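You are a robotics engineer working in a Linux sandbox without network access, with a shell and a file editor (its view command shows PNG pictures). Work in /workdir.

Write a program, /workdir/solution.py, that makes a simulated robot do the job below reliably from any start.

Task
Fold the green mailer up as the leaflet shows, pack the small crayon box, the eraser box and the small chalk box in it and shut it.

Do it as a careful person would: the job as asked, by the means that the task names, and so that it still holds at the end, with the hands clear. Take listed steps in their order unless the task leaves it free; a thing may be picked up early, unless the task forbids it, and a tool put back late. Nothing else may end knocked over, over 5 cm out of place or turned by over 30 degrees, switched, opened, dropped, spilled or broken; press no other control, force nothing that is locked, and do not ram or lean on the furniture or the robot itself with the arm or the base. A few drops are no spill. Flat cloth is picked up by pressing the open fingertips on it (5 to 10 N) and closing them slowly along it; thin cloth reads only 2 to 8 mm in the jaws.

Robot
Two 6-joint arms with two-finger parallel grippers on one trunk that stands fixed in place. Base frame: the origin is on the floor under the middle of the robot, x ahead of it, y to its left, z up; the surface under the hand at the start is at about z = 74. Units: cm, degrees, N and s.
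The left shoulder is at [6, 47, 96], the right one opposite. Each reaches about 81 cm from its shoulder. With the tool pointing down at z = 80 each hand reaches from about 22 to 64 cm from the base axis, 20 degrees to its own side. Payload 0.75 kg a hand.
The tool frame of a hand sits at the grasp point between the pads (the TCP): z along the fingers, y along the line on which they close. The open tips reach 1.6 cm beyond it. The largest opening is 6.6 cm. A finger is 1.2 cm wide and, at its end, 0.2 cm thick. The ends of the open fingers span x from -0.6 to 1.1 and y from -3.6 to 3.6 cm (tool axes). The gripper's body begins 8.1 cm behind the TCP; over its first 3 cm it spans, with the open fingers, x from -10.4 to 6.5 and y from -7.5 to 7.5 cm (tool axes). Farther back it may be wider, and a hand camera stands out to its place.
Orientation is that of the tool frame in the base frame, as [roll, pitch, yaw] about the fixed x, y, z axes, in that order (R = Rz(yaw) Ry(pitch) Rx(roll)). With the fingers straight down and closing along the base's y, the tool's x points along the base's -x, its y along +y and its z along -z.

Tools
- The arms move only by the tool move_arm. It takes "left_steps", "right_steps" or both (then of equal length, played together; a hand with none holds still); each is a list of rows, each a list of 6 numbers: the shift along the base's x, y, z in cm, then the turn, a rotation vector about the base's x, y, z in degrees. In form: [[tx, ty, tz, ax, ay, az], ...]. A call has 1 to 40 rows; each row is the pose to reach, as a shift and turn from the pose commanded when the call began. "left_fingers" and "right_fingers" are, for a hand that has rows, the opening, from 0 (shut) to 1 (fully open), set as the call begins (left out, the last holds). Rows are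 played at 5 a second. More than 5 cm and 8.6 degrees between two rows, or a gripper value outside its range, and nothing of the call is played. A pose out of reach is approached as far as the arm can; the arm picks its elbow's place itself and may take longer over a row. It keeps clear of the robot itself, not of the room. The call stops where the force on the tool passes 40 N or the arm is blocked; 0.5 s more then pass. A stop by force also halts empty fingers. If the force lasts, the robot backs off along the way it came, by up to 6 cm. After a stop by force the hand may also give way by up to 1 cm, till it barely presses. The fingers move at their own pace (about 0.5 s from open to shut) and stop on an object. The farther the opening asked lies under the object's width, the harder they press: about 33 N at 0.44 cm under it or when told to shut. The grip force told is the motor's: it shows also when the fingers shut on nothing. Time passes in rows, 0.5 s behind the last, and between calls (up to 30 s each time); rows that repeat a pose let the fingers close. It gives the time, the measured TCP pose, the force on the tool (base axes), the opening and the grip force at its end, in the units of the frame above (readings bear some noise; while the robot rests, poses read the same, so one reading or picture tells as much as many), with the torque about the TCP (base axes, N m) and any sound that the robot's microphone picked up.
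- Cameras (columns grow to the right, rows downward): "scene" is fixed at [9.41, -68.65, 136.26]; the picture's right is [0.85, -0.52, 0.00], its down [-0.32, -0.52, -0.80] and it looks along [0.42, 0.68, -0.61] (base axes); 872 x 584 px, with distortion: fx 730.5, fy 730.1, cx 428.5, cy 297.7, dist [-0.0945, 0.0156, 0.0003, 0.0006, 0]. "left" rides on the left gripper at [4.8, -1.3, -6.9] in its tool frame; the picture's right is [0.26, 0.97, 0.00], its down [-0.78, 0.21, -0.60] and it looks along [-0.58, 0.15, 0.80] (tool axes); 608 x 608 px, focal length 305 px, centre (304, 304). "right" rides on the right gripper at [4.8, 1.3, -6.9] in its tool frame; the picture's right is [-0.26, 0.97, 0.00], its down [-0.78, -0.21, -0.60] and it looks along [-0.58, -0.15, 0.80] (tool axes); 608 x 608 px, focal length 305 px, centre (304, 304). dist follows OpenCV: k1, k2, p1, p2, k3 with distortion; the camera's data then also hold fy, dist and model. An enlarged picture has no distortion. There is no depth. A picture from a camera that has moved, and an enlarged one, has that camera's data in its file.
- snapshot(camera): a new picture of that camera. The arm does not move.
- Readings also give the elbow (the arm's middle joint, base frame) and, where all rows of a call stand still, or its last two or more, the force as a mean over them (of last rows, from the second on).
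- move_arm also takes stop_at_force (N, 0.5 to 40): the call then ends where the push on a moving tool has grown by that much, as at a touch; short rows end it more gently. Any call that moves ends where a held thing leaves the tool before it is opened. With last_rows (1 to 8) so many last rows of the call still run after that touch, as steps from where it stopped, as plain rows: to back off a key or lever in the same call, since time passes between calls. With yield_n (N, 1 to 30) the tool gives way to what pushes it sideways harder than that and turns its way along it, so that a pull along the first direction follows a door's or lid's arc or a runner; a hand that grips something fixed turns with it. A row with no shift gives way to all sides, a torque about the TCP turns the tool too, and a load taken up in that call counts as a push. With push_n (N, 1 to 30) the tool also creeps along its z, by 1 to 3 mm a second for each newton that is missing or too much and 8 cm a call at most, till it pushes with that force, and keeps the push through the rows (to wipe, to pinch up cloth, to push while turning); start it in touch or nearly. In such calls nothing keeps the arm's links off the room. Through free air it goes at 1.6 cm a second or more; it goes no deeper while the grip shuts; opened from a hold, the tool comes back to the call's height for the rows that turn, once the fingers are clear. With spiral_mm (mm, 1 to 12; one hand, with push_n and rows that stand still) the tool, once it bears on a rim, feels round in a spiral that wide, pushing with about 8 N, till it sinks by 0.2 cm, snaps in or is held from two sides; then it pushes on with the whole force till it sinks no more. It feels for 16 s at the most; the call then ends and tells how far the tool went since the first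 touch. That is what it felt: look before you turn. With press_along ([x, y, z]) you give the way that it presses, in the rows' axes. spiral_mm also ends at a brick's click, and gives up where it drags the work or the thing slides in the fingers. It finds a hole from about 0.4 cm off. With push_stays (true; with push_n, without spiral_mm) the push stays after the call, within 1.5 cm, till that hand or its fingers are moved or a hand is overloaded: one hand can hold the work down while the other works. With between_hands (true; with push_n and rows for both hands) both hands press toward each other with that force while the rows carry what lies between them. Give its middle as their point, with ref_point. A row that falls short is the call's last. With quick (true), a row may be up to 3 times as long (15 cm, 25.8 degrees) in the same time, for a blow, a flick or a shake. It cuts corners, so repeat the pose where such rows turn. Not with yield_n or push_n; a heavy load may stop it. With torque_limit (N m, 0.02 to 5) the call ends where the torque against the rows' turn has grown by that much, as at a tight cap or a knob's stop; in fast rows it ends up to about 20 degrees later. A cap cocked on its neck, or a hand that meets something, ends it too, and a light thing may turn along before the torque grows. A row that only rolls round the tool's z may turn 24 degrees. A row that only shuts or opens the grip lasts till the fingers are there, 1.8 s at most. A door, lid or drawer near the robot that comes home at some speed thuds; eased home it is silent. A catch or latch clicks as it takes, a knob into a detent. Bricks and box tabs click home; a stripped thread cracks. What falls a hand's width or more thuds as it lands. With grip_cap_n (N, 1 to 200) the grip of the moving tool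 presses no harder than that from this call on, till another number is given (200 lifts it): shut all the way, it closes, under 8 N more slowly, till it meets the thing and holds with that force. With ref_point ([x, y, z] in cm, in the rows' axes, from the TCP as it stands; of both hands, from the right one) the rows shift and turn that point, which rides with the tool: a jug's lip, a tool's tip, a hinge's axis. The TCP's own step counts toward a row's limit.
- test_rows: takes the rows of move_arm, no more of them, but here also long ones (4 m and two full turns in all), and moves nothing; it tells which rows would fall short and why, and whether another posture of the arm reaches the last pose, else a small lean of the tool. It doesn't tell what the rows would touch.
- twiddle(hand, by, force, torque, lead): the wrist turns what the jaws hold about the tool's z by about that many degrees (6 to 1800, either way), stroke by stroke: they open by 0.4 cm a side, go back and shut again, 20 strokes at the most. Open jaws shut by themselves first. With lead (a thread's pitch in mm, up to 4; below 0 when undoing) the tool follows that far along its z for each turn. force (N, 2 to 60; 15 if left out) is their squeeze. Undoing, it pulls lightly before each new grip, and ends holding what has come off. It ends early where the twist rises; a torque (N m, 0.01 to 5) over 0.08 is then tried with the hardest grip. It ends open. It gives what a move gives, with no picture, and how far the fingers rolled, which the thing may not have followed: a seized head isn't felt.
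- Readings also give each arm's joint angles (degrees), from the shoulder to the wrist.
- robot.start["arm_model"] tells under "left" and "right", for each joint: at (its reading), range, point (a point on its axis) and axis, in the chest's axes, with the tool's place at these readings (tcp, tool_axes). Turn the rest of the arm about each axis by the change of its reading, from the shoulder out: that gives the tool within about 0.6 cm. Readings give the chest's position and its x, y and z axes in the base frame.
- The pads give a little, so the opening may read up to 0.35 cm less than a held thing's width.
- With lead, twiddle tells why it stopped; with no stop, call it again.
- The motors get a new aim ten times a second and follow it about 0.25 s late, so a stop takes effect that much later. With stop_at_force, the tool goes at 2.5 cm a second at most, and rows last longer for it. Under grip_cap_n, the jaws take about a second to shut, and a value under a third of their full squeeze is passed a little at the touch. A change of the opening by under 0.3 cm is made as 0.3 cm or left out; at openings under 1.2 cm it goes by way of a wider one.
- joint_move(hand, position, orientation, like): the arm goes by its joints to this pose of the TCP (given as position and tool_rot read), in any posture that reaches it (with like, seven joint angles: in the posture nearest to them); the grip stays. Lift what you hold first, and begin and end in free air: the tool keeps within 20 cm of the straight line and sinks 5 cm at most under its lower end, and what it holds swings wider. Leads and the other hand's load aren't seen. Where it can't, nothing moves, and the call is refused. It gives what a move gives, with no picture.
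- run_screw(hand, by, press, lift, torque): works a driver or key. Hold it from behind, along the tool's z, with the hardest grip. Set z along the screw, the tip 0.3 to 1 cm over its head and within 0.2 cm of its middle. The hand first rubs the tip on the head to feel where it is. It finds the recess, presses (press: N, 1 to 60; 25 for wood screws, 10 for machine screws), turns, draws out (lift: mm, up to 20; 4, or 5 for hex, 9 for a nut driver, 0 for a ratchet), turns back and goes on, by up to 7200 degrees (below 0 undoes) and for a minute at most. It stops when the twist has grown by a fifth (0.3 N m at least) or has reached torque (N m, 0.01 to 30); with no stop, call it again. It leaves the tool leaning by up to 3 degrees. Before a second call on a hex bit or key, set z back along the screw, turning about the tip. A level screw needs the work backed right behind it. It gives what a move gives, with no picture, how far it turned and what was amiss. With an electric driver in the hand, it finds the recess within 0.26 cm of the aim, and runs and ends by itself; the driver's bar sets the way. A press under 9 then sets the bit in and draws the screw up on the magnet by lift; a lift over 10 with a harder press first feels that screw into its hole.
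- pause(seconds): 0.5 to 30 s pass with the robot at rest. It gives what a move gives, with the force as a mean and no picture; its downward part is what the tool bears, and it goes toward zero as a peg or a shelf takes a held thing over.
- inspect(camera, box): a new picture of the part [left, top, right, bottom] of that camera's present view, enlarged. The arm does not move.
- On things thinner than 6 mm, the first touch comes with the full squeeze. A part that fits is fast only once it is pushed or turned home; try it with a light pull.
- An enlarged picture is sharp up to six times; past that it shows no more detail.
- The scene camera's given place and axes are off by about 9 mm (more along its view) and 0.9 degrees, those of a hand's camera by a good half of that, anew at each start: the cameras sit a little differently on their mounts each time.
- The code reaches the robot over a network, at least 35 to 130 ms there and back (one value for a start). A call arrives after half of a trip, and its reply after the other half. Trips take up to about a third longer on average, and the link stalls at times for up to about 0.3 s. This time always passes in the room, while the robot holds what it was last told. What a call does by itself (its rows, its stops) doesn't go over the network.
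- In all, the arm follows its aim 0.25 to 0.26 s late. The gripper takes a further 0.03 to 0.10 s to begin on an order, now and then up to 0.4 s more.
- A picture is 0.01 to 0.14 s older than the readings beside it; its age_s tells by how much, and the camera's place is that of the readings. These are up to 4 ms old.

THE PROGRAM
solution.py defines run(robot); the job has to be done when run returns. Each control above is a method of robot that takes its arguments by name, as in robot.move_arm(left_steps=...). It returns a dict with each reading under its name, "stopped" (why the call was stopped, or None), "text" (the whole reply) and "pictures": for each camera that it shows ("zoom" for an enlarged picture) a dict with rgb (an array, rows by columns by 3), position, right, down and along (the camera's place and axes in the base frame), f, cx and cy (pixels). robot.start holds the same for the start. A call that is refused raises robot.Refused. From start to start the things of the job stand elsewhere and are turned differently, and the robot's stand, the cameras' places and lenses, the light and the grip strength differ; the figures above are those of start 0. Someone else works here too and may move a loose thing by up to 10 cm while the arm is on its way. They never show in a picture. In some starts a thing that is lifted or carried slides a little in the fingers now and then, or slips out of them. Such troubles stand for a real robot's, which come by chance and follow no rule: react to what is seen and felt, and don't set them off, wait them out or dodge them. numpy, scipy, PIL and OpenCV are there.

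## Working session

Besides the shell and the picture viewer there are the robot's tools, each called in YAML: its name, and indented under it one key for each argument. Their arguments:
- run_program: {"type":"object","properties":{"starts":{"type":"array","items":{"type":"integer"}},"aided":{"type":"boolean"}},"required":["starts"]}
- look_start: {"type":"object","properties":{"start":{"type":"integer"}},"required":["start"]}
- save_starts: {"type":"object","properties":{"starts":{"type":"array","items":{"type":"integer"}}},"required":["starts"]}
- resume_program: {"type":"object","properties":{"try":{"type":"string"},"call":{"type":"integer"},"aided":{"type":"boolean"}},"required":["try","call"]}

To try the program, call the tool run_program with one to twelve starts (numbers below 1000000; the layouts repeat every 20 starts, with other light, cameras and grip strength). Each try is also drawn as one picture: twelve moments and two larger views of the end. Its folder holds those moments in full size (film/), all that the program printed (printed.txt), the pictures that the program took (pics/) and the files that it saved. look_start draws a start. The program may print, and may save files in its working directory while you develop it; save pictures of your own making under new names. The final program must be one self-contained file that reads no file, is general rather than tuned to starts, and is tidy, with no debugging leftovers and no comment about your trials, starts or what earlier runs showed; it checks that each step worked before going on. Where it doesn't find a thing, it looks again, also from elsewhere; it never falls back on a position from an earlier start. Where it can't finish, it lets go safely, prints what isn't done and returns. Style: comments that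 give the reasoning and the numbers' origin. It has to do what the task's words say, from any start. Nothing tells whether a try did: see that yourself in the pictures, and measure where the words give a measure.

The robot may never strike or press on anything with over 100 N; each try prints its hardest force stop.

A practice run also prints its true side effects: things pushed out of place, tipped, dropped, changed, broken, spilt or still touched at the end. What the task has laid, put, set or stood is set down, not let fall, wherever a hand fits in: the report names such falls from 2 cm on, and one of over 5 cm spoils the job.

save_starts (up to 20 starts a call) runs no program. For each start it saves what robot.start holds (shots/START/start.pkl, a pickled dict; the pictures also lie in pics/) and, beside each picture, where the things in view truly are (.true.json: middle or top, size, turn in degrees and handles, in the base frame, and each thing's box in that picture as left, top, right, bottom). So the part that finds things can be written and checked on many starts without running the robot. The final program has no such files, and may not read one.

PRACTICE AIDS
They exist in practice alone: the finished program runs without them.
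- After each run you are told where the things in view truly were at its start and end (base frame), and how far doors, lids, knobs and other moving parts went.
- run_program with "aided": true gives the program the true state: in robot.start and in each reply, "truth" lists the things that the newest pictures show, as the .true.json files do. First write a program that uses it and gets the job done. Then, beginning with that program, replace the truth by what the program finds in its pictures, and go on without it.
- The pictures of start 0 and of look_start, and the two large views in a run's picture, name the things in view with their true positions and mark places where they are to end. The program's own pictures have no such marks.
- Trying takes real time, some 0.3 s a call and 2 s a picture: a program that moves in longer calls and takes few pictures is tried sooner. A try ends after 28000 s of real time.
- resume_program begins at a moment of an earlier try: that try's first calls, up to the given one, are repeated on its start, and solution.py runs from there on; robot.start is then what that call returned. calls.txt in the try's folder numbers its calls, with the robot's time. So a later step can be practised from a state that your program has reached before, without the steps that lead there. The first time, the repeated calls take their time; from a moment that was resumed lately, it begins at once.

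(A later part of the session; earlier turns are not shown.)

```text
truly, at the start (base frame, cm): green mailer middle [39.8, -17.1, 74.1], turned -116.0 degrees; small crayon box middle [34.6, 22.8, 75.2], turned 91.0 degrees; green mailer inside top [40.2, -17.3, 74.3], turned -116.0 degrees; eraser box middle [43.2, 22.6, 75.2], turned 91.0 degrees; small chalk box middle [51.2, 22.4, 75.2], turned 91.0 degrees; supply tray middle [43.2, 22.6, 74.5], turned 88.0 degrees; green mailer front wall middle [32.6, -13.6, 74.1], turned to 0.0 degrees (shut 90.0, open 0.0); green mailer left front ear middle [37.7, -3.6, 74.1], turned to -0.0 degrees (shut 90.0, open 0.0); green mailer right front ear middle [27.7, -23.7, 74.1], turned to -0.0 degrees (shut 90.0, open 0.0); green mailer left outer wall middle [45.3, -6.2, 74.1], turned to -0.0 degrees (shut 90.0, open 0.0); green mailer left inner wall middle [48.1, -0.4, 74.1], turned to -0.0 degrees (shut 90.0, open 0.0); green mailer left wall top middle [46.7, -3.3, 74.1], turned to -0.0 degrees (shut 90.0, open 0.0); green mailer right outer wall middle [34.4, -28.1, 74.1], turned to -0.0 degrees (shut 90.0, open 0.0); green mailer right wall top middle [32.9, -31.0, 74.1], turned to -0.0 degrees (shut 90.0, open 0.0); green mailer back wall middle [47.0, -20.7, 74.1], turned to -0.0 degrees (shut 90.0, open 0.0); green mailer left back ear middle [51.9, -10.6, 74.1], turned to 0.0 degrees (shut 90.0, open 0.0)
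truly, at the end (base frame, cm): green mailer middle [33.2, -11.4, 74.1], turned -74.0 degrees; green mailer right wall top middle [35.6, -20.1, 79.9], turned to 93.3 degrees (shut 90.0, open 0.0); green mailer left wall top middle [30.7, -2.7, 79.9], turned to 93.7 degrees (shut 90.0, open 0.0); green mailer right outer wall middle [35.7, -20.4, 77.1], turned to 89.5 degrees (shut 90.0, open 0.0); green mailer left outer wall middle [30.6, -2.4, 77.1], turned to 89.5 degrees (shut 90.0, open 0.0); green mailer right inner wall middle [35.5, -19.7, 77.1], turned to 86.0 degrees (shut 90.0, open 0.0); green mailer right lid wing middle [35.4, -19.0, 77.6], turned to 98.1 degrees (shut 90.0, open 0.0); green mailer left lid wing middle [31.0, -3.5, 77.6], turned to 88.9 degrees (shut 90.0, open 0.0); green mailer left inner wall middle [30.8, -3.1, 77.1], turned to 85.6 degrees (shut 90.0, open 0.0); green mailer lid middle [33.2, -11.4, 79.7], turned to 91.5 degrees (shut 90.0, open 0.0); green mailer back wall middle [38.1, -10.0, 77.1], turned to 91.2 degrees (shut 90.0, open 0.0); green mailer tuck flap middle [28.5, -12.8, 76.9], turned to 88.1 degrees (shut 90.0, open 0.0); green mailer front wall middle [28.2, -12.8, 77.0], turned to 89.2 degrees (shut 90.0, open 0.0); supply tray middle [43.2, 22.6, 74.5], turned 88.0 degrees; day cup middle [51.0, -52.4, 75.5], turned -90.0 degrees; day cup middle [58.0, -50.3, 75.5], turned -90.0 degrees
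truly, parts that move: green mailer front wall turns from 90 (shut) to 0 (open) degrees: 0 at the start, 0 to 143.4 on the way, 89.2 at the end; green mailer left front ear turns from 90 (shut) to 0 (open) degrees: -0 at the start, -14.5 to 146.9 on the way, 89.4 at the end; green mailer right front ear turns from 90 (shut) to 0 (open) degrees: -0 at the start, -14.5 to 150.1 on the way, 89.4 at the end; green mailer left outer wall turns from 90 (shut) to 0 (open) degrees: -0 at the start, -0 to 90.5 on the way, 89.5 at the end; green mailer left inner wall turns from 90 (shut) to 0 (open) degrees: -0 at the start, -0.1 to 110.7 on the way, 85.6 at the end; green mailer left wall top turns from 90 (shut) to 0 (open) degrees: -0 at the start, -0 to 99.5 on the way, 93.7 at the end; green mailer right outer wall turns from 90 (shut) to 0 (open) degrees: -0 at the start, -0.1 to 90.4 on the way, 89.5 at the end; green mailer right wall top turns from 90 (shut) to 0 (open) degrees: -0 at the start, -0 to 98.5 on the way, 93.3 at the end
Trouble at 'pack the chalk box': the chalk box is not where it was

start 36: the program ran to its end; ended at 1038 s after 511 calls; force stops 0; side effects: none; picture: runs/074_start36/film.png
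truly, at the start (base frame, cm): green mailer middle [34.5, -13.4, 74.1], turned -51.0 degrees; small crayon box middle [35.4, 15.9, 75.2], turned 131.0 degrees; green mailer inside top [34.9, -13.1, 74.3], turned -51.0 degrees; eraser box middle [42.1, 21.3, 75.2], turned 131.0 degrees; small chalk box middle [48.4, 26.3, 75.2], turned 131.0 degrees; supply tray middle [42.1, 21.3, 74.5], turned 128.0 degrees; green mailer front wall middle [28.3, -18.4, 74.1], turned to 0.0 degrees (shut 90.0, open 0.0); green mailer back wall middle [40.9, -8.4, 74.1], turned to -0.0 degrees (shut 90.0, open 0.0); green mailer left outer wall middle [26.9, -3.8, 74.1], turned to -0.0 degrees (shut 90.0, open 0.0); green mailer left lid wing middle [40.6, 4.6, 74.1], turned to 0.0 degrees (shut 90.0, open 0.0); green mailer left front ear middle [21.4, -9.5, 74.1], turned to -0.0 degrees (shut 90.0, open 0.0); green mailer left back ear middle [33.7, 0.3, 74.1], turned to 0.0 degrees (shut 90.0, open 0.0); green mailer right outer wall middle [42.2, -23.0, 74.1], turned to -0.0 degrees (shut 90.0, open 0.0); green mailer left wall top middle [24.9, -1.3, 74.1], turned to -0.0 degrees (shut 90.0, open 0.0); green mailer right front ear middle [35.4, -27.1, 74.1], turned to -0.0 degrees (shut 90.0, open 0.0); green mailer right back ear middle [47.7, -17.3, 74.1], turned to 0.0 degrees (shut 90.0, open 0.0)
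truly, at the end (base frame, cm): green mailer middle [33.8, -10.4, 74.1], turned -73.0 degrees; green mailer left wall top middle [31.2, -1.8, 79.9], turned to 93.8 degrees (shut 90.0, open 0.0); green mailer right wall top middle [36.5, -19.0, 79.9], turned to 93.3 degrees (shut 90.0, open 0.0); green mailer left outer wall middle [31.1, -1.5, 77.1], turned to 89.5 degrees (shut 90.0, open 0.0); green mailer right outer wall middle [36.6, -19.3, 77.1], turned to 89.5 degrees (shut 90.0, open 0.0); green mailer left inner wall middle [31.3, -2.1, 77.1], turned to 85.4 degrees (shut 90.0, open 0.0); green mailer right inner wall middle [36.4, -18.6, 77.1], turned to 85.9 degrees (shut 90.0, open 0.0); green mailer left lid wing middle [31.6, -2.7, 77.6], turned to 94.0 degrees (shut 90.0, open 0.0); green mailer right front ear middle [33.7, -19.9, 76.9], turned to 89.4 degrees (shut 90.0, open 0.0); green mailer right lid wing middle [36.3, -18.0, 77.6], turned to 96.9 degrees (shut 90.0, open 0.0); green mailer lid middle [33.9, -10.4, 79.7], turned to 91.5 degrees (shut 90.0, open 0.0); supply tray middle [42.1, 21.3, 74.5], turned 128.0 degrees; green mailer back wall middle [38.7, -8.9, 77.1], turned to 91.2 degrees (shut 90.0, open 0.0); green mailer tuck flap middle [29.2, -11.8, 76.9], turned to 88.0 degrees (shut 90.0, open 0.0); green mailer front wall middle [28.9, -11.9, 77.0], turned to 89.3 degrees (shut 90.0, open 0.0); day cup middle [46.0, -57.4, 75.5], turned -90.0 degrees
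truly, parts that move: green mailer front wall turns from 90 (shut) to 0 (open) degrees: 0 at the start, 0 to 142.6 on the way, 89.3 at the end; green mailer back wall turns from 90 (shut) to 0 (open) degrees: -0 at the start, -0.4 to 138.3 on the way, 91.2 at the end; green mailer left outer wall turns from 90 (shut) to 0 (open) degrees: -0 at the start, -0 to 90.5 on the way, 89.5 at the end; green mailer left lid wing turns from 90 (shut) to 0 (open) degrees: 0 at the start, 0 to 158.9 on the way, 94 at the end; green mailer left front ear turns from 90 (shut) to 0 (open) degrees: -0 at the start, -12.8 to 148.9 on the way, 89.4 at the end; green mailer left back ear turns from 90 (shut) to 0 (open) degrees: 0 at the start, -1.2 to 133.2 on the way, 89.5 at the end; green mailer right outer wall turns from 90 (shut) to 0 (open) degrees: -0 at the start, -0 to 90.5 on the way, 89.5 at the end; green mailer left wall top turns from 90 (shut) to 0 (open) degrees: -0 at the start, -0 to 99.5 on the way, 93.8 at the end
Trouble at 'fold the left wing in': the mailer does not look as it should

start 38: the program ran to its end; ended at 1478 s after 678 calls; force stops 0; side effects: none; picture: runs/074_start38/film.png
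truly, at the start (base frame, cm): green mailer middle [36.1, -26.6, 74.1], turned -58.0 degrees; small crayon box middle [44.1, 9.0, 75.2], turned -94.0 degrees; green mailer inside top [36.5, -26.3, 74.3], turned -58.0 degrees; eraser box middle [35.6, 10.0, 75.2], turned -94.0 degrees; small chalk box middle [27.6, 10.9, 75.2], turned -94.0 degrees; supply tray middle [35.6, 10.0, 74.5], turned -97.0 degrees; green mailer front wall middle [29.4, -30.8, 74.1], turned to 0.0 degrees (shut 90.0, open 0.0); green mailer back wall middle [43.0, -22.2, 74.1], turned to -0.0 degrees (shut 90.0, open 0.0); green mailer right outer wall middle [42.7, -36.9, 74.1], turned to -0.0 degrees (shut 90.0, open 0.0); green mailer right front ear middle [35.5, -40.3, 74.1], turned to -0.0 degrees (shut 90.0, open 0.0); green mailer left outer wall middle [29.6, -16.2, 74.1], turned to -0.0 degrees (shut 90.0, open 0.0); green mailer left front ear middle [23.5, -21.3, 74.1], turned to -0.0 degrees (shut 90.0, open 0.0); green mailer right back ear middle [48.8, -31.8, 74.1], turned to 0.0 degrees (shut 90.0, open 0.0); green mailer right wall top middle [44.4, -39.6, 74.1], turned to -0.0 degrees (shut 90.0, open 0.0); green mailer left lid wing middle [44.1, -9.3, 74.1], turned to 0.0 degrees (shut 90.0, open 0.0); green mailer left back ear middle [36.8, -12.8, 74.1], turned to 0.0 degrees (shut 90.0, open 0.0)
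truly, at the end (base frame, cm): green mailer middle [34.2, -10.6, 74.1], turned -73.0 degrees; green mailer left wall top middle [31.5, -2.0, 79.9], turned to 93.7 degrees (shut 90.0, open 0.0); green mailer right wall top middle [36.9, -19.3, 79.9], turned to 93.4 degrees (shut 90.0, open 0.0); supply tray middle [35.6, 10.0, 74.5], turned -97.0 degrees; green mailer left outer wall middle [31.4, -1.7, 77.1], turned to 89.5 degrees (shut 90.0, open 0.0); green mailer right outer wall middle [37.0, -19.6, 77.1], turned to 89.5 degrees (shut 90.0, open 0.0); green mailer left inner wall middle [31.6, -2.4, 77.1], turned to 85.6 degrees (shut 90.0, open 0.0); green mailer right inner wall middle [36.7, -18.9, 77.1], turned to 85.9 degrees (shut 90.0, open 0.0); green mailer left front ear middle [28.7, -2.9, 76.9], turned to 89.4 degrees (shut 90.0, open 0.0); green mailer right front ear middle [34.1, -20.1, 76.9], turned to 89.4 degrees (shut 90.0, open 0.0); green mailer left lid wing middle [31.9, -3.0, 77.6], turned to 95.7 degrees (shut 90.0, open 0.0); green mailer right lid wing middle [36.7, -18.3, 77.6], turned to 94.9 degrees (shut 90.0, open 0.0); green mailer lid middle [34.2, -10.6, 79.7], turned to 91.5 degrees (shut 90.0, open 0.0); green mailer tuck flap middle [29.5, -12.1, 76.9], turned to 88.0 degrees (shut 90.0, open 0.0); green mailer front wall middle [29.2, -12.2, 77.0], turned to 89.3 degrees (shut 90.0, open 0.0); green mailer back wall middle [39.0, -9.1, 77.1], turned to 91.2 degrees (shut 90.0, open 0.0)
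truly, parts that move: green mailer front wall turns from 90 (shut) to 0 (open) degrees: 0 at the start, 0 to 142.8 on the way, 89.3 at the end; green mailer back wall turns from 90 (shut) to 0 (open) degrees: -0 at the start, -0.1 to 139.3 on the way, 91.2 at the end; green mailer right outer wall turns from 90 (shut) to 0 (open) degrees: -0 at the start, -0 to 90.4 on the way, 89.5 at the end; green mailer right front ear turns from 90 (shut) to 0 (open) degrees: -0 at the start, -13.4 to 145.2 on the way, 89.4 at the end; green mailer left outer wall turns from 90 (shut) to 0 (open) degrees: -0 at the start, -0 to 90.5 on the way, 89.5 at the end; green mailer left front ear turns from 90 (shut) to 0 (open) degrees: -0 at the start, -13.4 to 146.4 on the way, 89.4 at the end; green mailer right back ear turns from 90 (shut) to 0 (open) degrees: 0 at the start, -21 to 135.1 on the way, 89.4 at the end; green mailer right wall top turns from 90 (shut) to 0 (open) degrees: -0 at the start, -0 to 97.3 on the way, 93.4 at the end
Trouble at 'pack the chalk box': the chalk box is not where it was
Trouble at 'shut the lid': the lid does not stay shut
Trouble at 'shut the lid': the lid does not stay shut
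Trouble at 'shut the lid': the lid does not stay shut
Trouble at 'shut the lid': the lid does not stay shut

start 39: the program ran to its end; ended at 1074 s after 550 calls; force stops 0; side effects: none; picture: runs/074_start39/film.png
truly, at the start (base frame, cm): green mailer middle [39.3, -16.8, 74.1], turned 45.0 degrees; small crayon box middle [35.0, 14.8, 75.2], turned 126.0 degrees; green mailer inside top [39.0, -16.6, 74.3], turned 45.0 degrees; eraser box middle [42.2, 19.5, 75.2], turned 126.0 degrees; small chalk box middle [48.9, 23.9, 75.2], turned 126.0 degrees; green mailer back wall middle [33.6, -11.1, 74.1], turned to -0.0 degrees (shut 90.0, open 0.0); green mailer lid middle [28.0, -5.6, 74.1], turned to -0.0 degrees (shut 90.0, open 0.0); green mailer right back ear middle [41.7, -3.3, 74.1], turned to 0.0 degrees (shut 90.0, open 0.0); green mailer right lid wing middle [35.3, 1.8, 74.1], turned to 0.0 degrees (shut 90.0, open 0.0); green mailer left back ear middle [25.8, -19.2, 74.1], turned to 0.0 degrees (shut 90.0, open 0.0); green mailer left lid wing middle [20.7, -12.8, 74.1], turned to 0.0 degrees (shut 90.0, open 0.0); green mailer right outer wall middle [48.0, -8.2, 74.1], turned to -0.0 degrees (shut 90.0, open 0.0); green mailer tuck flap middle [22.7, -0.2, 74.1], turned to -0.0 degrees (shut 90.0, open 0.0); supply tray middle [42.2, 19.5, 74.5], turned 123.0 degrees; green mailer left outer wall middle [30.6, -25.5, 74.1], turned to -0.0 degrees (shut 90.0, open 0.0); green mailer right wall top middle [50.3, -5.9, 74.1], turned to -0.0 degrees (shut 90.0, open 0.0)
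truly, at the end (base frame, cm): green mailer middle [33.3, -10.6, 74.1], turned -74.0 degrees; green mailer left wall top middle [30.8, -2.0, 79.9], turned to 93.8 degrees (shut 90.0, open 0.0); green mailer right wall top middle [35.9, -19.3, 79.9], turned to 93.6 degrees (shut 90.0, open 0.0); green mailer left outer wall middle [30.7, -1.6, 77.1], turned to 89.5 degrees (shut 90.0, open 0.0); green mailer right outer wall middle [36.0, -19.6, 77.1], turned to 89.5 degrees (shut 90.0, open 0.0); green mailer left inner wall middle [30.9, -2.3, 77.1], turned to 85.5 degrees (shut 90.0, open 0.0); green mailer right inner wall middle [35.7, -18.9, 77.1], turned to 85.7 degrees (shut 90.0, open 0.0); green mailer left lid wing middle [31.2, -2.9, 77.6], turned to 95.5 degrees (shut 90.0, open 0.0); green mailer right lid wing middle [35.7, -18.3, 77.6], turned to 94.5 degrees (shut 90.0, open 0.0); supply tray middle [42.2, 19.5, 74.5], turned 123.0 degrees; green mailer lid middle [33.4, -10.6, 79.7], turned to 91.5 degrees (shut 90.0, open 0.0); green mailer back wall middle [38.2, -9.2, 77.1], turned to 91.2 degrees (shut 90.0, open 0.0); green mailer tuck flap middle [28.6, -12.0, 76.9], turned to 88.1 degrees (shut 90.0, open 0.0); green mailer front wall middle [28.3, -12.1, 77.0], turned to 89.3 degrees (shut 90.0, open 0.0); day cup middle [46.0, -57.4, 75.5], turned -90.0 degrees; day cup middle [53.0, -55.3, 75.5], turned -90.0 degrees
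truly, parts that move: green mailer back wall turns from 90 (shut) to 0 (open) degrees: -0 at the start, -0.1 to 138.1 on the way, 91.2 at the end; green mailer lid turns from 90 (shut) to 0 (open) degrees: -0 at the start, -2.7 to 91.5 on the way, 91.5 at the end; green mailer right back ear turns from 90 (shut) to 0 (open) degrees: 0 at the start, -21 to 134 on the way, 89.4 at the end; green mailer right lid wing turns from 90 (shut) to 0 (open) degrees: 0 at the start, 0 to 161.5 on the way, 94.5 at the end; green mailer left back ear turns from 90 (shut) to 0 (open) degrees: 0 at the start, -1.2 to 131.9 on the way, 89.5 at the end; green mailer left lid wing turns from 90 (shut) to 0 (open) degrees: 0 at the start, -0.1 to 164.5 on the way, 95.5 at the end; green mailer right outer wall turns from 90 (shut) to 0 (open) degrees: -0 at the start, -0 to 90.5 on the way, 89.5 at the end; green mailer tuck flap turns from 90 (shut) to 0 (open) degrees: -0 at the start, -2.8 to 121.6 on the way, 88.1 at the end
```

```bash
cd /workdir; ls; wc -l src/*.py; cat dev/lg; ls runs | tail -20
```

```text
dev
old
pics
runs
shots
solution.py
src
start0
tab.py
tab2.py
  147 src/a_geometry.py
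  100 src/b_mailer.py
  286 src/c_vision.py
  143 src/d_hands.py
  109 src/e_rig.py
   78 src/f_survey.py
  164 src/g_work.py
  221 src/h_walls.py
  182 src/i_sides.py
   84 src/j_items.py
  201 src/k_pack.py
  141 src/l_close.py
   59 src/z_run.py
 1915 total
#!/bin/bash
# lg width run-prefix [start]
cd /workdir/runs; d=$(ls -d [0-9]* | tail -1); [ -n "$2" ] && d=$(ls -d $2*_start${3:-*} | head -1); echo $d; sed -E 's/  */ /g; s/\[ /[/g; s/ \]/]/g; s/np.float64//g; s/\. / /g; s/\.\]/]/g; s/-0([] ])/0\1/g; /(lay_in|take|make_room|leave_m)/!s/ (crayon|eraser|chalk|supply)\([^)]*\)//g' $d/log.txt | cut -c1-${1:-230}
068_start3
068_start7
068_start9
069_start1
070_start1
071_start1
072_start1
073_start1
074_start20
074_start22
074_start24
074_start25
074_start26
074_start28
074_start30
074_start34
074_start35
074_start36
074_start38
074_start39
```

```bash
cd /workdir; cat src/l_close.py src/z_run.py
```

```text
from k_pack import *

# ----------------------------------------------------------------------------------------------
# Wings, tuck and lid
# ----------------------------------------------------------------------------------------------

# Here the left arm reaches round its wing, and at CLOSING the right one.
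LEFT_WING, CLOSING = on_table(34, -10, -102), on_table(33, -11, -76)

# (wing's angle, hand's turn) on the way of a wing, and of the last push, which goes further if need be.
WING_PATH = ((-25, 20), (0, 18), (35, 8), (65, -2), (95, -12), (125, -24))


def lid_part(name, lid, **angles):
    return folded({"back": 90, "lid": lid, **angles})[name]


def wing_push(side, angle, yaw):
    point = lid_part("wingR", 0, wingR=angle)((8.26 + 3.9, 16.66, -0.35))
    return sided(side, Pose(point, rz(yaw) @ ry(42) @ CAM_RIGHT))


def fold_wing(work, side):
    """The other hand keeps the lid upright by its tuck, and shut fingers push the wing round. Under 87 degrees
    it would land on the side wall and over 100 on the boxes; the pictures give 3 degrees too much."""
    wing, push = "wing" + END[side], 150
    for _ in range(4):
        work.hold(OTHER[side], "tuck", LEFT_WING if side == "left" else CLOSING)
        work.approach(side, sided(side, WATCH), FULL_OPENING, wing)
        angle = work.angles[wing]
        if angle > 91 or push >= 175 and angle > 85:
            return
        if angle > 70:
            push = min(175, push + (96 - angle) / 0.6)
        path = [wing_push(side, *k) for k in WING_PATH if k[0] > angle - 50] + [wing_push(side, push, 26 - 0.39 * push)]
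        work.go({side: work.route(side, backed(path[0], 5)) + path[:1]}, {side: 0}, free=True)
        for pose in path[1:]:
            work.go({side: pose.shifted(work.lag(side, 1.2))}, step=1.5)
        work.go({side: path[-1].shifted(work.lag(side, 1.2))}, rest=SETTING_ROWS)
        clear = wing_push(side, 70, -5)
        work.go({side: [path[-2], path[-3], clear, backed(clear, 8)]}, step=1.5, free=True)
        work.angles[wing] = 93
    raise Trouble(f"the {side} wing does not stay in")


def backstop(y):
    return sided("left", Pose((2.5, y, 3.2), rz(42) @ ry(57) @ CAM_FRONT))


def set_backstop(work):
    """The left fingers stand behind the back wall, or bending the tuck and the lid would push the mailer away."""
    if not near(work.at("left"), backstop(5.75), 0.7, 5):
        work.go({"left": work.route("left", backstop(8).shifted(-8, 0, 0)) + [backstop(7)]}, {"left": 0}, free=True)
        work.go({"left": backstop(5.75)}, step=1)


def clear_backstop(work):
    work.go({"left": [backstop(7.5), backstop(8.5).shifted(-8, 0, 1), Pose((-21, 4, 12), backstop(0).R)]}, step=2, free=True)


def fold_tuck(work):
    """The hand rolls the tuck to 108 degrees, as far as the wings let it; it springs back to 57."""
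    for _ in range(3):
        if work.angles["tuck"] > 40:
            return
        work.hold("right", "tuck", CLOSING)
        work.approach("left", sided("left", WATCH), FULL_OPENING)
        set_backstop(work)
        rolled = [grip("right", "tuck", dict(back=90, tuck=a)) for a in (20, 45, 70, 90, 108)]
        work.go({"right": [pose.shifted(0, 0, -0.3) for pose in rolled]}, step=2, rest=SETTING_ROWS)
        work.go({"right": rolled[3:1:-1]}, step=2)
        work.open_and_leave("right", 2.0, 9)
        work.angles["tuck"] = 57
        work.look("tuck", hands=("right",))
    check(work.angles["tuck"] > 40, "the tuck does not stay bent")


CAGE = 4.3

# (lid's angle, tuck's angle, hand's pitch): the tuck is bent far enough to pass inside of the front wall.
CAGE_PATH = ((5, 105, -12), (18, 110, -6), (33, 111, 4), (48, 111, 16), (62, 110, 28))


def cage(lid, tuck, pitch):
    """One fingertip lies on the tuck and the other, CAGE from it, on the lid: so the hand sets both angles."""
    top, flap = lid_part("lid", lid), lid_part("tuck", lid, tuck=tuck)
    corner, across = top((-1, 20.93, 0)), rx(pitch) @ (0, CAGE, 0)
    on_top, on_flap = corner - top.R[:, 2] * CARD / 2, corner - flap.R[:, 2] * CARD / 2
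    down_flap, _ = np.linalg.solve(np.c_[flap.R[1:, 1], top.R[1:, 1]], (on_top - on_flap - across)[1:])
    return Pose(on_flap + min(down_flap, 4.1) * flap.R[:, 1] + across / 2, rx(pitch) @ CAM_RIGHT)


def lid_press(lid, pitch, opening):
    """The same hand, placed by the fingertip that lies on the lid."""
    return finger_at(lid_part("lid", lid)((-1, 17.16, -CARD / 2)), rx(pitch) @ CAM_RIGHT, opening, (0, 1, 0))


def come_from_above(work, goal, opening):
    start = work.at("right")
    start = start.shifted(0, 0, max(0, 23 - start.p[2]))
    work.go({"right": [start] + work.swing("right", start, goal.shifted(0, 0, 4)) + [goal]}, {"right": opening}, free=True)


def swing_lid_down(work):
    lid, tuck = work.angles["lid"], work.angles["tuck"]
    set_backstop(work)
    if lid < 65:
        path = [cage(lid, t, max(-12, lid + t / 2 - 88)) for t in (tuck - 15, tuck + 10, max(tuck + 15, 90))]
        come_from_above(work, path[0], CAGE)
        # The wings enter between 24 and 43 degrees; one that lands on a side wall holds the hand back.
        work.go({"right": path[1:] + [cage(*k) for k in CAGE_PATH[:3] if k[0] > lid + 3]}, step=1)
        if np.linalg.norm(work.lag("right", 2)) > 1.1:
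            work.go({"right": [cage(*k) for k in CAGE_PATH[1::-1]] + path[::-1] + [path[0].shifted(0, 0, 6)]}, step=2, free=True)
            return clear_backstop(work)
        work.go({"right": [cage(*k) for k in CAGE_PATH[3:] if k[0] > lid + 3] + [lid_press(72, 24, CAGE)]}, step=1)
    else:
        come_from_above(work, lid_press(55, 9, 4.8), 4.8)
    # From 72 degrees on the front wall keeps the tuck in, and the finger that did so can leave.
    work.go({"right": [lid_press(*k, 4.8) for k in ((80, 9), (88, -5), (91, -15))]}, {"right": 4.8}, step=1)
    # The tuck's edge meets the bottom 3 degrees beyond level, so the lid can't be pressed in too far.
    work.go({"right": work.at("right").shifted(0, 0, -0.2 - work.hands["right"].depth(10))}, step=0.5, rest=10)
    work.go({"right": [work.at("right").shifted(0, 0, z) for z in (1.5, 9)]}, step=1.5, free=True)
    work.angles.update(lid=90, tuck=91)
    clear_backstop(work)


def shut_lid(work):
    for _ in range(3):
        if work.angles["lid"] < 86:
            swing_lid_down(work)
        work.watch(*SIDE)
        work.call("pause", seconds=5)
        work.look("lid", or_else=[dict(lid=40, tuck=70), dict(lid=5, tuck=57)])
        if work.angles["lid"] >= 86:
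            return
        if work.angles["lid"] < 25:
            work.angles["tuck"] = 60
            for side in SIDE:
                fold_wing(work, side)
            fold_tuck(work)
    raise Trouble("the lid does not stay shut")
from l_close import *

# ----------------------------------------------------------------------------------------------
# The job, in the leaflet's order
# ----------------------------------------------------------------------------------------------


def find_mailer(work):
    work.box = survey(work)


STEPS = [
    ("find the flat mailer", find_mailer),
    ("fold the front wall up", raise_front),
    ("fold the back wall up", raise_back),
    ("fold the left ears in", fold_ears, "left"),
    ("fold the right ears in", fold_ears, "right"),
    ("roll the right side wall", fold_side, "right"),
    ("roll the left side wall", fold_side, "left"),
    *((f"pack the {item.name}", pack, item) for item in ITEMS),
    ("leave the wings room beside the boxes", make_room),
    ("fold the left wing in", fold_wing, "left"),
    ("fold the right wing in", fold_wing, "right"),
    ("fold the tuck", fold_tuck),
    ("shut the lid", shut_lid),
]


def attempt(work, name, step, *arguments):
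    """Each step first looks at what is left of it, so it can be begun again after trouble."""
    for again in range(4):
        try:
            if again and work.box:
                work.recover()
            step(work, *arguments)
            return True
        except (Trouble, np.linalg.LinAlgError) as trouble:
            log("TROUBLE", trouble)
            print(f"Trouble at '{name}': {trouble}")
            stop_here()
    return False


def give_up(work, steps):
    try:
        if work.box:
            work.withdraw()
        work.move({s: hand.tip.shifted(0, 0, max(0, 98 - hand.tip.p[2])) for s, hand in work.hands.items()}, step=2)
    except Trouble as trouble:
        print("The hands may not be clear:", trouble)
    print("Not done:", "; ".join(name for name, *_ in steps))


def run(robot):
    work = Work(robot)
    for k, step in enumerate(STEPS):
        if not attempt(work, *step):
            return give_up(work, STEPS[k:])
    print("The mailer is folded, packed and shut.")
```

```bash
cd /workdir; cat src/a_geometry.py src/b_mailer.py src/d_hands.py src/e_rig.py
```

```text
import re
from collections import namedtuple
from contextlib import suppress
from copy import copy

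import cv2
import numpy as np
from scipy.ndimage import binary_opening, map_coordinates
from scipy.optimize import least_squares, minimize

# ----------------------------------------------------------------------------------------------
# Poses (cm, degrees) and the arms' kinematics
# ----------------------------------------------------------------------------------------------

TABLE = 74.0
SIDE = {"left": 1, "right": -1}
OTHER = {"left": "right", "right": "left"}
FULL_OPENING = 6.6


def vec(*x):
    return np.array(x, float)


def unit(v):
    v = np.asarray(v, float)
    return v / (np.linalg.norm(v) + 1e-12)


def rot(v):
    return cv2.Rodrigues(np.radians(np.asarray(v, float)))[0]


def rotvec(R):
    """Rotation vector in degrees (OpenCV's own rounds small turns to nothing)."""
    v = vec(R[2, 1] - R[1, 2], R[0, 2] - R[2, 0], R[1, 0] - R[0, 1]) / 2
    s, c = np.linalg.norm(v), (np.trace(R) - 1) / 2
    if c < -0.99:
        return np.degrees(cv2.Rodrigues(R)[0].ravel())
    return np.degrees(v * (np.arctan2(s, c) / s if s > 1e-9 else 1.0))


def rx(a):
    return rot([a, 0, 0])


def ry(a):
    return rot([0, a, 0])


def rz(a):
    return rot([0, 0, a])


def wrap(a):
    return (a + 180) % 360 - 180


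def sin(a):
    return np.sin(np.radians(a))


def cos(a):
    return np.cos(np.radians(a))


class Pose:
    """A place p and axes R; `a @ b` chains poses, `a(points)` carries points over."""

    def __init__(self, p=(0, 0, 0), R=None):
        self.p = np.array(p, float)
        self.R = np.eye(3) if R is None else R

    def __matmul__(self, other):
        return Pose(self.p + self.R @ other.p, self.R @ other.R)

    def __call__(self, points):
        return np.asarray(points, float) @ self.R.T + self.p

    def inv(self):
        return Pose(-self.R.T @ self.p, self.R.T)

    def shifted(self, *d):
        return Pose(self.p + np.ravel(d), self.R)

    def toward(self, other, t):
        return Pose(self.p + t * (other.p - self.p), rot(t * rotvec(other.R @ self.R.T)) @ self.R)

    def gap(self, other):
        return np.linalg.norm(other.p - self.p), np.linalg.norm(rotvec(other.R @ self.R.T))

    @property
    def yaw(self):
        return np.degrees(np.arctan2(self.R[1, 0], self.R[0, 0]))


def near(a, b, distance, angle):
    return np.all(np.less(a.gap(b), (distance, angle)))


def nudge(x):
    return Pose(x[:3], rot(x[3:6]))


DOWN = np.diag([-1.0, 1.0, -1.0])

# Link lengths and joint ranges are those of robot.start["arm_model"]: the upper arm goes 30 cm up
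# and 6 cm ahead, the forearm is 30 cm long, the TCP lies 20 cm beyond the wrist.
UPPER_ARM = vec(6, 0, 30)
FOREARM, HAND = 30.0, 20.0
TOOL_AXES = ry(90)


def shoulder(side):
    return vec(6, 47 * SIDE[side], 96)


def forward(side, q):
    """TCP pose for the six joint angles; the left arm's yaw and roll joints are mirrored."""
    m = -SIDE[side]
    R = rz(m * q[0]) @ ry(q[1])
    p = shoulder(side) + R @ UPPER_ARM
    R = R @ ry(q[2] - 90) @ rx(m * q[3])
    p = p + R[:, 0] * FOREARM
    R = R @ ry(q[4]) @ rx(m * q[5])
    return Pose(p + R[:, 0] * HAND, R @ TOOL_AXES)


def wrist_distance(side, pose):
    return np.linalg.norm(pose.p - HAND * pose.R[:, 2] - shoulder(side))


def inverse(side, pose):
    """Joint angles for a TCP pose, elbow up and wrist bent downward; stretched if out of reach."""
    m = -SIDE[side]
    w = pose.p - HAND * pose.R[:, 2] - shoulder(side)
    a, d = np.linalg.norm(UPPER_ARM), np.linalg.norm(w)
    crank = np.degrees(np.arctan2(UPPER_ARM[0], UPPER_ARM[2]))
    at_shoulder = np.degrees(np.arccos(np.clip((a * a + d * d - FOREARM ** 2) / (2 * a * d), -1, 1)))
    at_elbow = np.degrees(np.arccos(np.clip((a * a + FOREARM ** 2 - d * d) / (2 * a * FOREARM), -1, 1)))
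    q0 = np.degrees(np.arctan2(w[1], w[0]))
    q1 = 90 - np.degrees(np.arctan2(w[2], np.hypot(w[0], w[1]))) - at_shoulder - crank
    q2 = 180 - at_elbow + crank
    W = (rz(q0) @ ry(q1 + q2 - 90)).T @ pose.R @ TOOL_AXES.T
    q3, q4, q5 = np.degrees([np.arctan2(W[1, 0], -W[2, 0]), np.arccos(np.clip(W[0, 0], -1, 1)),
                             np.arctan2(W[0, 1], W[0, 2])])
    return vec(m * q0, q1, q2, m * q3, q4, m * q5)
from a_geometry import *

# ----------------------------------------------------------------------------------------------
# The mailer: rigid panels on creases
# ----------------------------------------------------------------------------------------------
# The die cut was measured on rectified pictures of the flat blank. Mailer axes: origin in the
# middle of the bottom, x to the right, y toward the lid, z up. L and R are the sides x < 0, x > 0.

CARD = 0.28


def die_cut():
    panels = {}

    def add(name, parent, pivot, axis, outline):
        a = np.array(outline, float)
        if np.sum(a[:, 0] * np.roll(a[:, 1], -1) - a[:, 1] * np.roll(a[:, 0], -1)) < 0:
            a = a[::-1]
        panels[name] = dict(parent=parent, pivot=vec(*pivot, 0), axis=vec(*axis, 0), outline=a)

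    def both(half):
        return half + [(-x, y) for x, y in half[::-1] if x]

    add("bottom", None, (0, 0), (1, 0), both([(9.3, -5.15), (9.3, 5.15)]))
    add("front", "bottom", (0, -5.15), (-1, 0),
        both([(0, -9.78), (0.6, -9.93), (1.0, -10.35), (1.12, -10.84), (9.0, -10.84), (9.0, -5.15)]))
    add("back", "bottom", (0, 5.15), (1, 0), both([(9.0, 5.15), (9.0, 10.96)]))
    add("lid", "back", (0, 10.96), (1, 0), both([(8.26, 10.96), (8.26, 20.93)]))
    add("tuck", "lid", (0, 20.93), (1, 0),
        both([(7.78, 20.93), (7.78, 23.9), (7.62, 24.7), (7.2, 25.38), (6.48, 25.9), (5.65, 26.07)]))
    ear = [(9.0, 5.47), (13.33, 5.47), (13.73, 5.9), (13.73, 9.08), (11.27, 10.52), (9.0, 10.66)]
    wing = [(8.26, 11.24), (9.0, 11.33), (9.82, 11.67), (10.56, 12.18), (11.51, 13.11), (12.56, 14.51),
            (13.14, 15.47), (13.14, 18.5), (8.26, 20.25)]
    for end, s in (("L", -1), ("R", 1)):
        for name, parent, outline in (
                ("earF", "front", [(x, -y) for x, y in ear]),
                ("earB", "back", ear),
                ("outer", "bottom", [(9.3, -5.15), (10, -5.27), (15.14, -5.27), (15.14, 5.27), (10, 5.27), (9.3, 5.15)]),
                ("top", "outer" + end, [(15.14, -4.85), (15.81, -4.83), (15.81, 4.83), (15.14, 4.85)]),
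                ("inner", "top" + end, [(15.81, -4.83), (21.35, -4.54), (21.35, 4.54), (15.81, 4.83)]),
                ("wing", "lid", wing)):
            add(name + end, parent, (s * outline[0][0], 0), (0, -s), [(s * x, y) for x, y in outline])
    return panels


PANELS = die_cut()
NAMES = list(PANELS)


def folded(angles):
    """For each panel, the pose that takes its flat coordinates to the mailer's at these crease angles."""
    poses = {}
    for name, panel in PANELS.items():
        R = rot(panel["axis"] * angles.get(name, 0.0))
        turn = Pose(panel["pivot"] - R @ panel["pivot"], R)
        poses[name] = poses[panel["parent"]] @ turn if panel["parent"] else turn
    return poses


def within(outline, xy):
    x, y = xy[:, :1], xy[:, 1:2]
    a, b = outline, np.roll(outline, -1, 0)
    crossing = (b[:, 0] - a[:, 0]) * (y - a[:, 1]) / (b[:, 1] - a[:, 1] + 1e-12) + a[:, 0]
    return (((a[:, 1] > y) != (b[:, 1] > y)) & (x < crossing)).sum(1) % 2 == 1


def ray_hits(poses, eye, rays):
    """How far along each ray (1 = its end) each panel is met; inf where it is missed."""
    hits = np.full((len(rays), len(NAMES)), np.inf)
    for i, name in enumerate(NAMES):
        o, d = poses[name].inv()(eye), rays @ poses[name].R
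        s = -o[2] / np.where(np.abs(d[:, 2]) < 1e-9, 1e-9, d[:, 2])
        met = (s > 0) & within(PANELS[name]["outline"], o[:2] + s[:, None] * d[:, :2])
        hits[met, i] = s[met]
    return hits


def edge_samples(step):
    """Rows of (panel number, x, y, direction) along all panel edges."""
    rows = []
    for i, name in enumerate(NAMES):
        a = PANELS[name]["outline"]
        for p, q in zip(a, np.roll(a, -1, 0)):
            n = int(round(np.linalg.norm(q - p) / step))
            rows += [[i, *(p + (q - p) * (k + 0.5) / n), *unit(q - p)] for k in range(n)]
    return np.array(rows)


def carried_by():
    """[i, j] is true where crease j moves panel i."""
    table = np.zeros((len(NAMES), len(NAMES)), bool)
    for i, name in enumerate(NAMES):
        while PANELS[name]["parent"]:
            table[i, NAMES.index(name)] = True
            name = PANELS[name]["parent"]
    return table


EDGES = edge_samples(0.4)
CARRIED = carried_by()
from c_vision import *

# ----------------------------------------------------------------------------------------------
# The hands: where they truly are, and how to get them where they should be
# ----------------------------------------------------------------------------------------------
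# All planning is done for the "tip" pose: the tool's axes, with the origin in the middle between
# the very ends of the fingers.

NOMINAL_TIP = Pose((0.35, 0, 1.7))

# The ends of the fingers' rail, the camera, and the bracket opposite to it.
GRIPPER_CORNERS = np.array([(x, y, -9.3) for x in (-2.8, 2) for y in (-7.5, 7.5)] + [(6.1, 0, -9.6), (-11.5, 0, -12)])

# Standard deviations of what differs anew at each start: joint zeros (degrees), the arm's foot and
# the camera's mount (cm, degrees).
ERROR_SPREAD = np.r_[[1.0, 1.0, 1.0, 2.5, 2.5, 3.0], [0.6] * 3, [0.4] * 3, [0.6] * 3, [0.6] * 3]


def give(side, q):
    """How far each joint sags under the arm's weight, and how far friction makes it trail its command
    (degrees; fitted to commands and readings). The shoulder's grow with the arm's overhang."""
    overhang = np.linalg.norm((forward(side, q)((0, 0, -11)) - shoulder(side))[:2]) / 50
    return vec(0, 1.4 * overhang, 0.41, 0, 0, 0), vec(0.34, 0.06 + 0.7 * overhang, 0.46, 0.13, 0.1, 0.32)


class Hand:
    """Commands lead the joints by what they sag and trail. The commanded pose, which the robot doesn't
    tell, and a factor on the friction are learnt from the readings."""

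    def __init__(self, side, reply):
        self.side = side
        self.errors = np.zeros(len(ERROR_SPREAD))
        self.take(reply)
        self.mount = self.reading.inv() @ View(reply["pictures"][side]).pose
        self.tip_in_camera = self.mount.inv() @ NOMINAL_TIP
        self.friction = 1.0
        self.doubt = np.diag([0] * 6 + [0.2]) ** 2
        self.halted()

    def take(self, reply):
        roll, pitch, yaw = reply[self.side + "_tool_rot"]
        self.reading = Pose(reply[self.side + "_position"], rz(yaw) @ ry(pitch) @ rx(roll))
        self.joints = inverse(self.side, self.reading)
        self.opening = reply[self.side + "_grip_width"]
        self.force = vec(*reply.get(self.side + "_mean force", reply[self.side + "_force"]))

    def foot(self, errors):
        at = Pose(shoulder(self.side))
        return at @ nudge(errors[6:12]) @ at.inv()

    def camera_at(self, joints, errors=None):
        e = self.errors if errors is None else errors
        return self.foot(e) @ forward(self.side, joints + e[:6]) @ self.mount @ nudge(e[12:])

    @property
    def tip(self):
        return self.camera_at(self.joints) @ self.tip_in_camera

    def tool_for(self, tip):
        return self.foot(self.errors).inv() @ tip @ (self.mount @ nudge(self.errors[12:]) @ self.tip_in_camera).inv()

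    def joints_for(self, tip):
        return inverse(self.side, self.tool_for(tip)) - self.errors[:6]

    def swing(self, start, goal):
        """Waypoints on the way that the joints take by themselves: it turns the wrist the way that it can."""
        a, b = self.joints_for(start), self.joints_for(goal)
        n = 1 + int(np.abs(b - a).max() / 30)
        return [Pose(start.toward(goal, k / n).p, (self.camera_at(a + (b - a) * k / n) @ self.tip_in_camera).R)
                for k in range(1, n + 1)]

    def reaches(self, tip):
        """Short of the stretched elbow (60.6 cm), of the straight wrist, of the rolls' stops and of
        the robot's platform, which ends at x = 17 and z = 83."""
        q, (x, _, z) = self.joints_for(tip), tip(GRIPPER_CORNERS).T
        return (wrist_distance(self.side, self.tool_for(tip)) < 59 and q[1] < 66 and 14 < q[4] < 122
                and max(abs(q[3]), abs(q[5])) < 170 and np.all((x > 18.7) | (z > 84.7)))

    def depth(self, force):
        """How far below a thing the aim has to lie to press on it with that force. The soft shoulder
        gives 36 N a cm with the hand 32 cm out, and a quarter of that twice as far out."""
        return force * np.sum((self.aim.p - shoulder(self.side))[:2] ** 2) / 36000

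    def rows(self, tips):
        """The rows of a call that takes the tip through `tips`, which count as commanded from now on."""
        before, first, rows = self.joints_for(self.aim), self.command, []
        for tip in tips:
            q = self.joints_for(tip)
            sag, play = give(self.side, q)
            self.lead = np.clip(self.lead + (q - before) / 0.08, -1, 1)
            self.command = forward(self.side, q - sag + self.lead * play * self.friction)
            rows.append([*map(float, self.command.p - first.p), *map(float, rotvec(self.command.R @ first.R.T))])
            before = q
        way = vec(1, 0.3) @ self.aim.gap(tips[-1])
        self.doubt += np.diag(vec(1, 1, 1.5, 2, 2, 2, 0.2) * (0.025 + 0.002 * way)) ** 2
        self.aim = tips[-1]
        return rows

    def learn(self):
        """At rest in free air: a Kalman step on how far the reading is from the expected one."""
        def apart(a, b):
            return np.r_[a.p - b.p, rotvec(b.R.T @ a.R)]

        q = self.joints_for(self.aim)
        sag, play = give(self.side, q)
        expected = forward(self.side, q)
        H = np.c_[np.eye(6), apart(forward(self.side, q - np.trunc(self.lead) * play), expected)]
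        gain = self.doubt @ H.T @ np.linalg.inv(H @ self.doubt @ H.T + np.diag([0.07] * 3 + [0.25] * 3) ** 2)
        x = gain @ apart(self.reading, expected)
        self.doubt -= gain @ H @ self.doubt
        self.command = Pose(self.command.p + x[:3], self.command.R @ rot(x[3:6]))
        self.friction = np.clip(self.friction + x[6], 0.5, 1.6)
        self.aim = self.tip

    def halted(self):
        """After a stop the command is anchored anew, so that it holds the hand where it has got to."""
        self.command = forward(self.side, self.joints - give(self.side, self.joints)[0])
        self.aim, self.lead = self.tip, np.zeros(6)
        self.doubt += np.diag([0.5] * 3 + [0.7] * 3 + [0]) ** 2


def calibrate(hands, sightings, blank):
    """Least squares for both arms' errors and the blank's pose. A sighting is (side, joint readings,
    the camera's pose over the blank as the picture gives it, weights of that pose)."""
    n = len(ERROR_SPREAD)
    sides = list(hands)

    def split(x):
        return {s: x[3 + i * n:3 + (i + 1) * n] for i, s in enumerate(sides)}

    def misfit(x):
        errors, over = split(x), on_table(*x[:3]).inv()
        out = [e / ERROR_SPREAD for e in errors.values()]
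        for side, joints, seen, weights in sightings:
            camera = over @ hands[side].camera_at(joints, errors[side])
            out.append(weights @ np.r_[camera.p - seen.p, rotvec(camera.R @ seen.R.T)])
        return np.concatenate(out)

    start = np.r_[blank.p[:2], blank.yaw, np.concatenate([hands[s].errors for s in sides])]
    result = least_squares(misfit, start, loss="soft_l1", f_scale=2.0, max_nfev=25)
    for side, errors in split(result.x).items():
        hands[side].errors = errors
    return on_table(*result.x[:3])
from d_hands import *

# ----------------------------------------------------------------------------------------------
# Moving and looking
# ----------------------------------------------------------------------------------------------


class Trouble(Exception):
    """A step did not work."""


def check(condition, complaint):
    if not condition:
        raise Trouble(complaint)


def attitude(along, camera_side):
    """Tool axes with the fingers pointing `along` and the hand's camera toward `camera_side`."""
    z = unit(along)
    x = unit(np.asarray(camera_side, float) - z * (z @ np.asarray(camera_side, float)))
    return np.c_[x, np.cross(z, x), z]


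def backed(pose, distance):
    return pose @ Pose((0, 0, -distance))


def strides(length, step, first, last):
    """Shares of a leg done after each row. A path ends slowly, or the joints would coast on."""
    for n in range(1, 1000):
        k = np.arange(n)
        d = np.min([np.full(n, step), 1.2 + 1.2 * k if first else k + step, 0.35 + 0.7 * k[::-1] if last else k + step], 0)
        if d.sum() >= length:
            return np.cumsum(d) / d.sum()


class Rig:
    def __init__(self, robot):
        self.robot = robot
        self.hands = {side: Hand(side, robot.start) for side in SIDE}
        self.scene = View(robot.start["pictures"]["scene"]).pose
        self.holding = {}
        self.heard = ""

    def call(self, name, **arguments):
        try:
            reply = getattr(self.robot, name)(**arguments)
        except self.robot.Refused as refusal:
            raise Trouble(f"{name} was refused: {refusal}") from None
        if "left_position" in reply:
            for hand in self.hands.values():
                hand.take(reply)
        self.heard += "".join(line for line in reply.get("text", "").splitlines() if line.startswith("heard"))
        return reply

    def move(self, paths, fingers=None, step=4.0, free=False, rest=0, **options):
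        """Takes the hands' tips through their waypoints ({side: [poses]}) at `step` cm a row, then
        lets `rest` rows pass. `free` says that they end touching nothing."""
        paths = {s: p if isinstance(p, list) else [p] for s, p in paths.items()}
        legs = max(map(len, paths.values()))
        paths = {s: [self.hands[s].aim] * (1 + legs - len(p)) + p for s, p in paths.items()}
        tips = {s: [] for s in paths}
        for k in range(legs):
            # A row may go 5 cm or turn 8.6 degrees.
            length = np.max([p[k].gap(p[k + 1]) * vec(1, 5 / 8.6) for p in paths.values()])
            for s, p in paths.items():
                tips[s] += [p[k].toward(p[k + 1], t) for t in strides(length, step, k == 0, k == legs - 1)]
        tips = {s: t + t[-1:] * rest for s, t in tips.items()}
        grips = {s + "_fingers": float(np.clip(w / FULL_OPENING, 0, 1)) for s, w in (fingers or {}).items()}
        for _ in range(10):
            if any(tips.values()):
                tips = self.play(tips, {**grips, **options})
        check(not any(tips.values()), "the hands keep being stopped on their way")
        for s in paths if free else ():
            self.hands[s].learn()

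    def play(self, tips, options):
        """One call of at most 40 rows; returns the tip poses that are still to do."""
        before = {s: dict(vars(self.hands[s])) for s in tips}
        try:
            reply = self.call("move_arm", **{s + "_steps": self.hands[s].rows(t[:40]) for s, t in tips.items()}, **options)
        except Trouble:
            for s in tips:
                vars(self.hands[s]).update(before[s])
            raise
        stopped, count = reply["stopped"], len(next(iter(tips.values())))
        short = re.search(r"\(row (\d+):.*?short by ([\d.]+) cm and ([\d.]+) degrees", reply["text"])
        if not stopped and not short:
            return {s: t[40:] for s, t in tips.items()}
        ways = {s: tips.get(s, [self.hands[s].aim] * count) for s in (SIDE if stopped else tips)}
        for s in ways:
            self.hands[s].halted()
        if stopped:
            # Card that slides off a pushing finger counts as a lost load too: both hands then take up their ways again.
            lost = re.search(r"row (\d+) \((\w+) hand\): the held thing left", stopped)
            check(lost and lost[2] not in self.holding, stopped)
            done = int(lost[1]) - 1
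        else:
            # A row that falls short ends the call. If little is missing, the hands go on with the rows beyond it.
            check(float(short[2]) < 1.5 and float(short[3]) < 8, "a pose is out of reach")
            done = last = int(short[1]) - 1
            while done < count and all(near(t[done], t[last], 1.5, 4) for t in ways.values()):
                done += 1
        return {s: [self.hands[s].aim.toward(t[done], k) for k in (0.33, 0.67)] + t[done:] for s, t in ways.items() if done < count}

    def view(self, camera):
        view = View(self.call("snapshot", camera=camera)["pictures"][camera])
        view.pose = self.scene if camera == "scene" else self.hands[camera].camera_at(self.hands[camera].joints)
        return view
```

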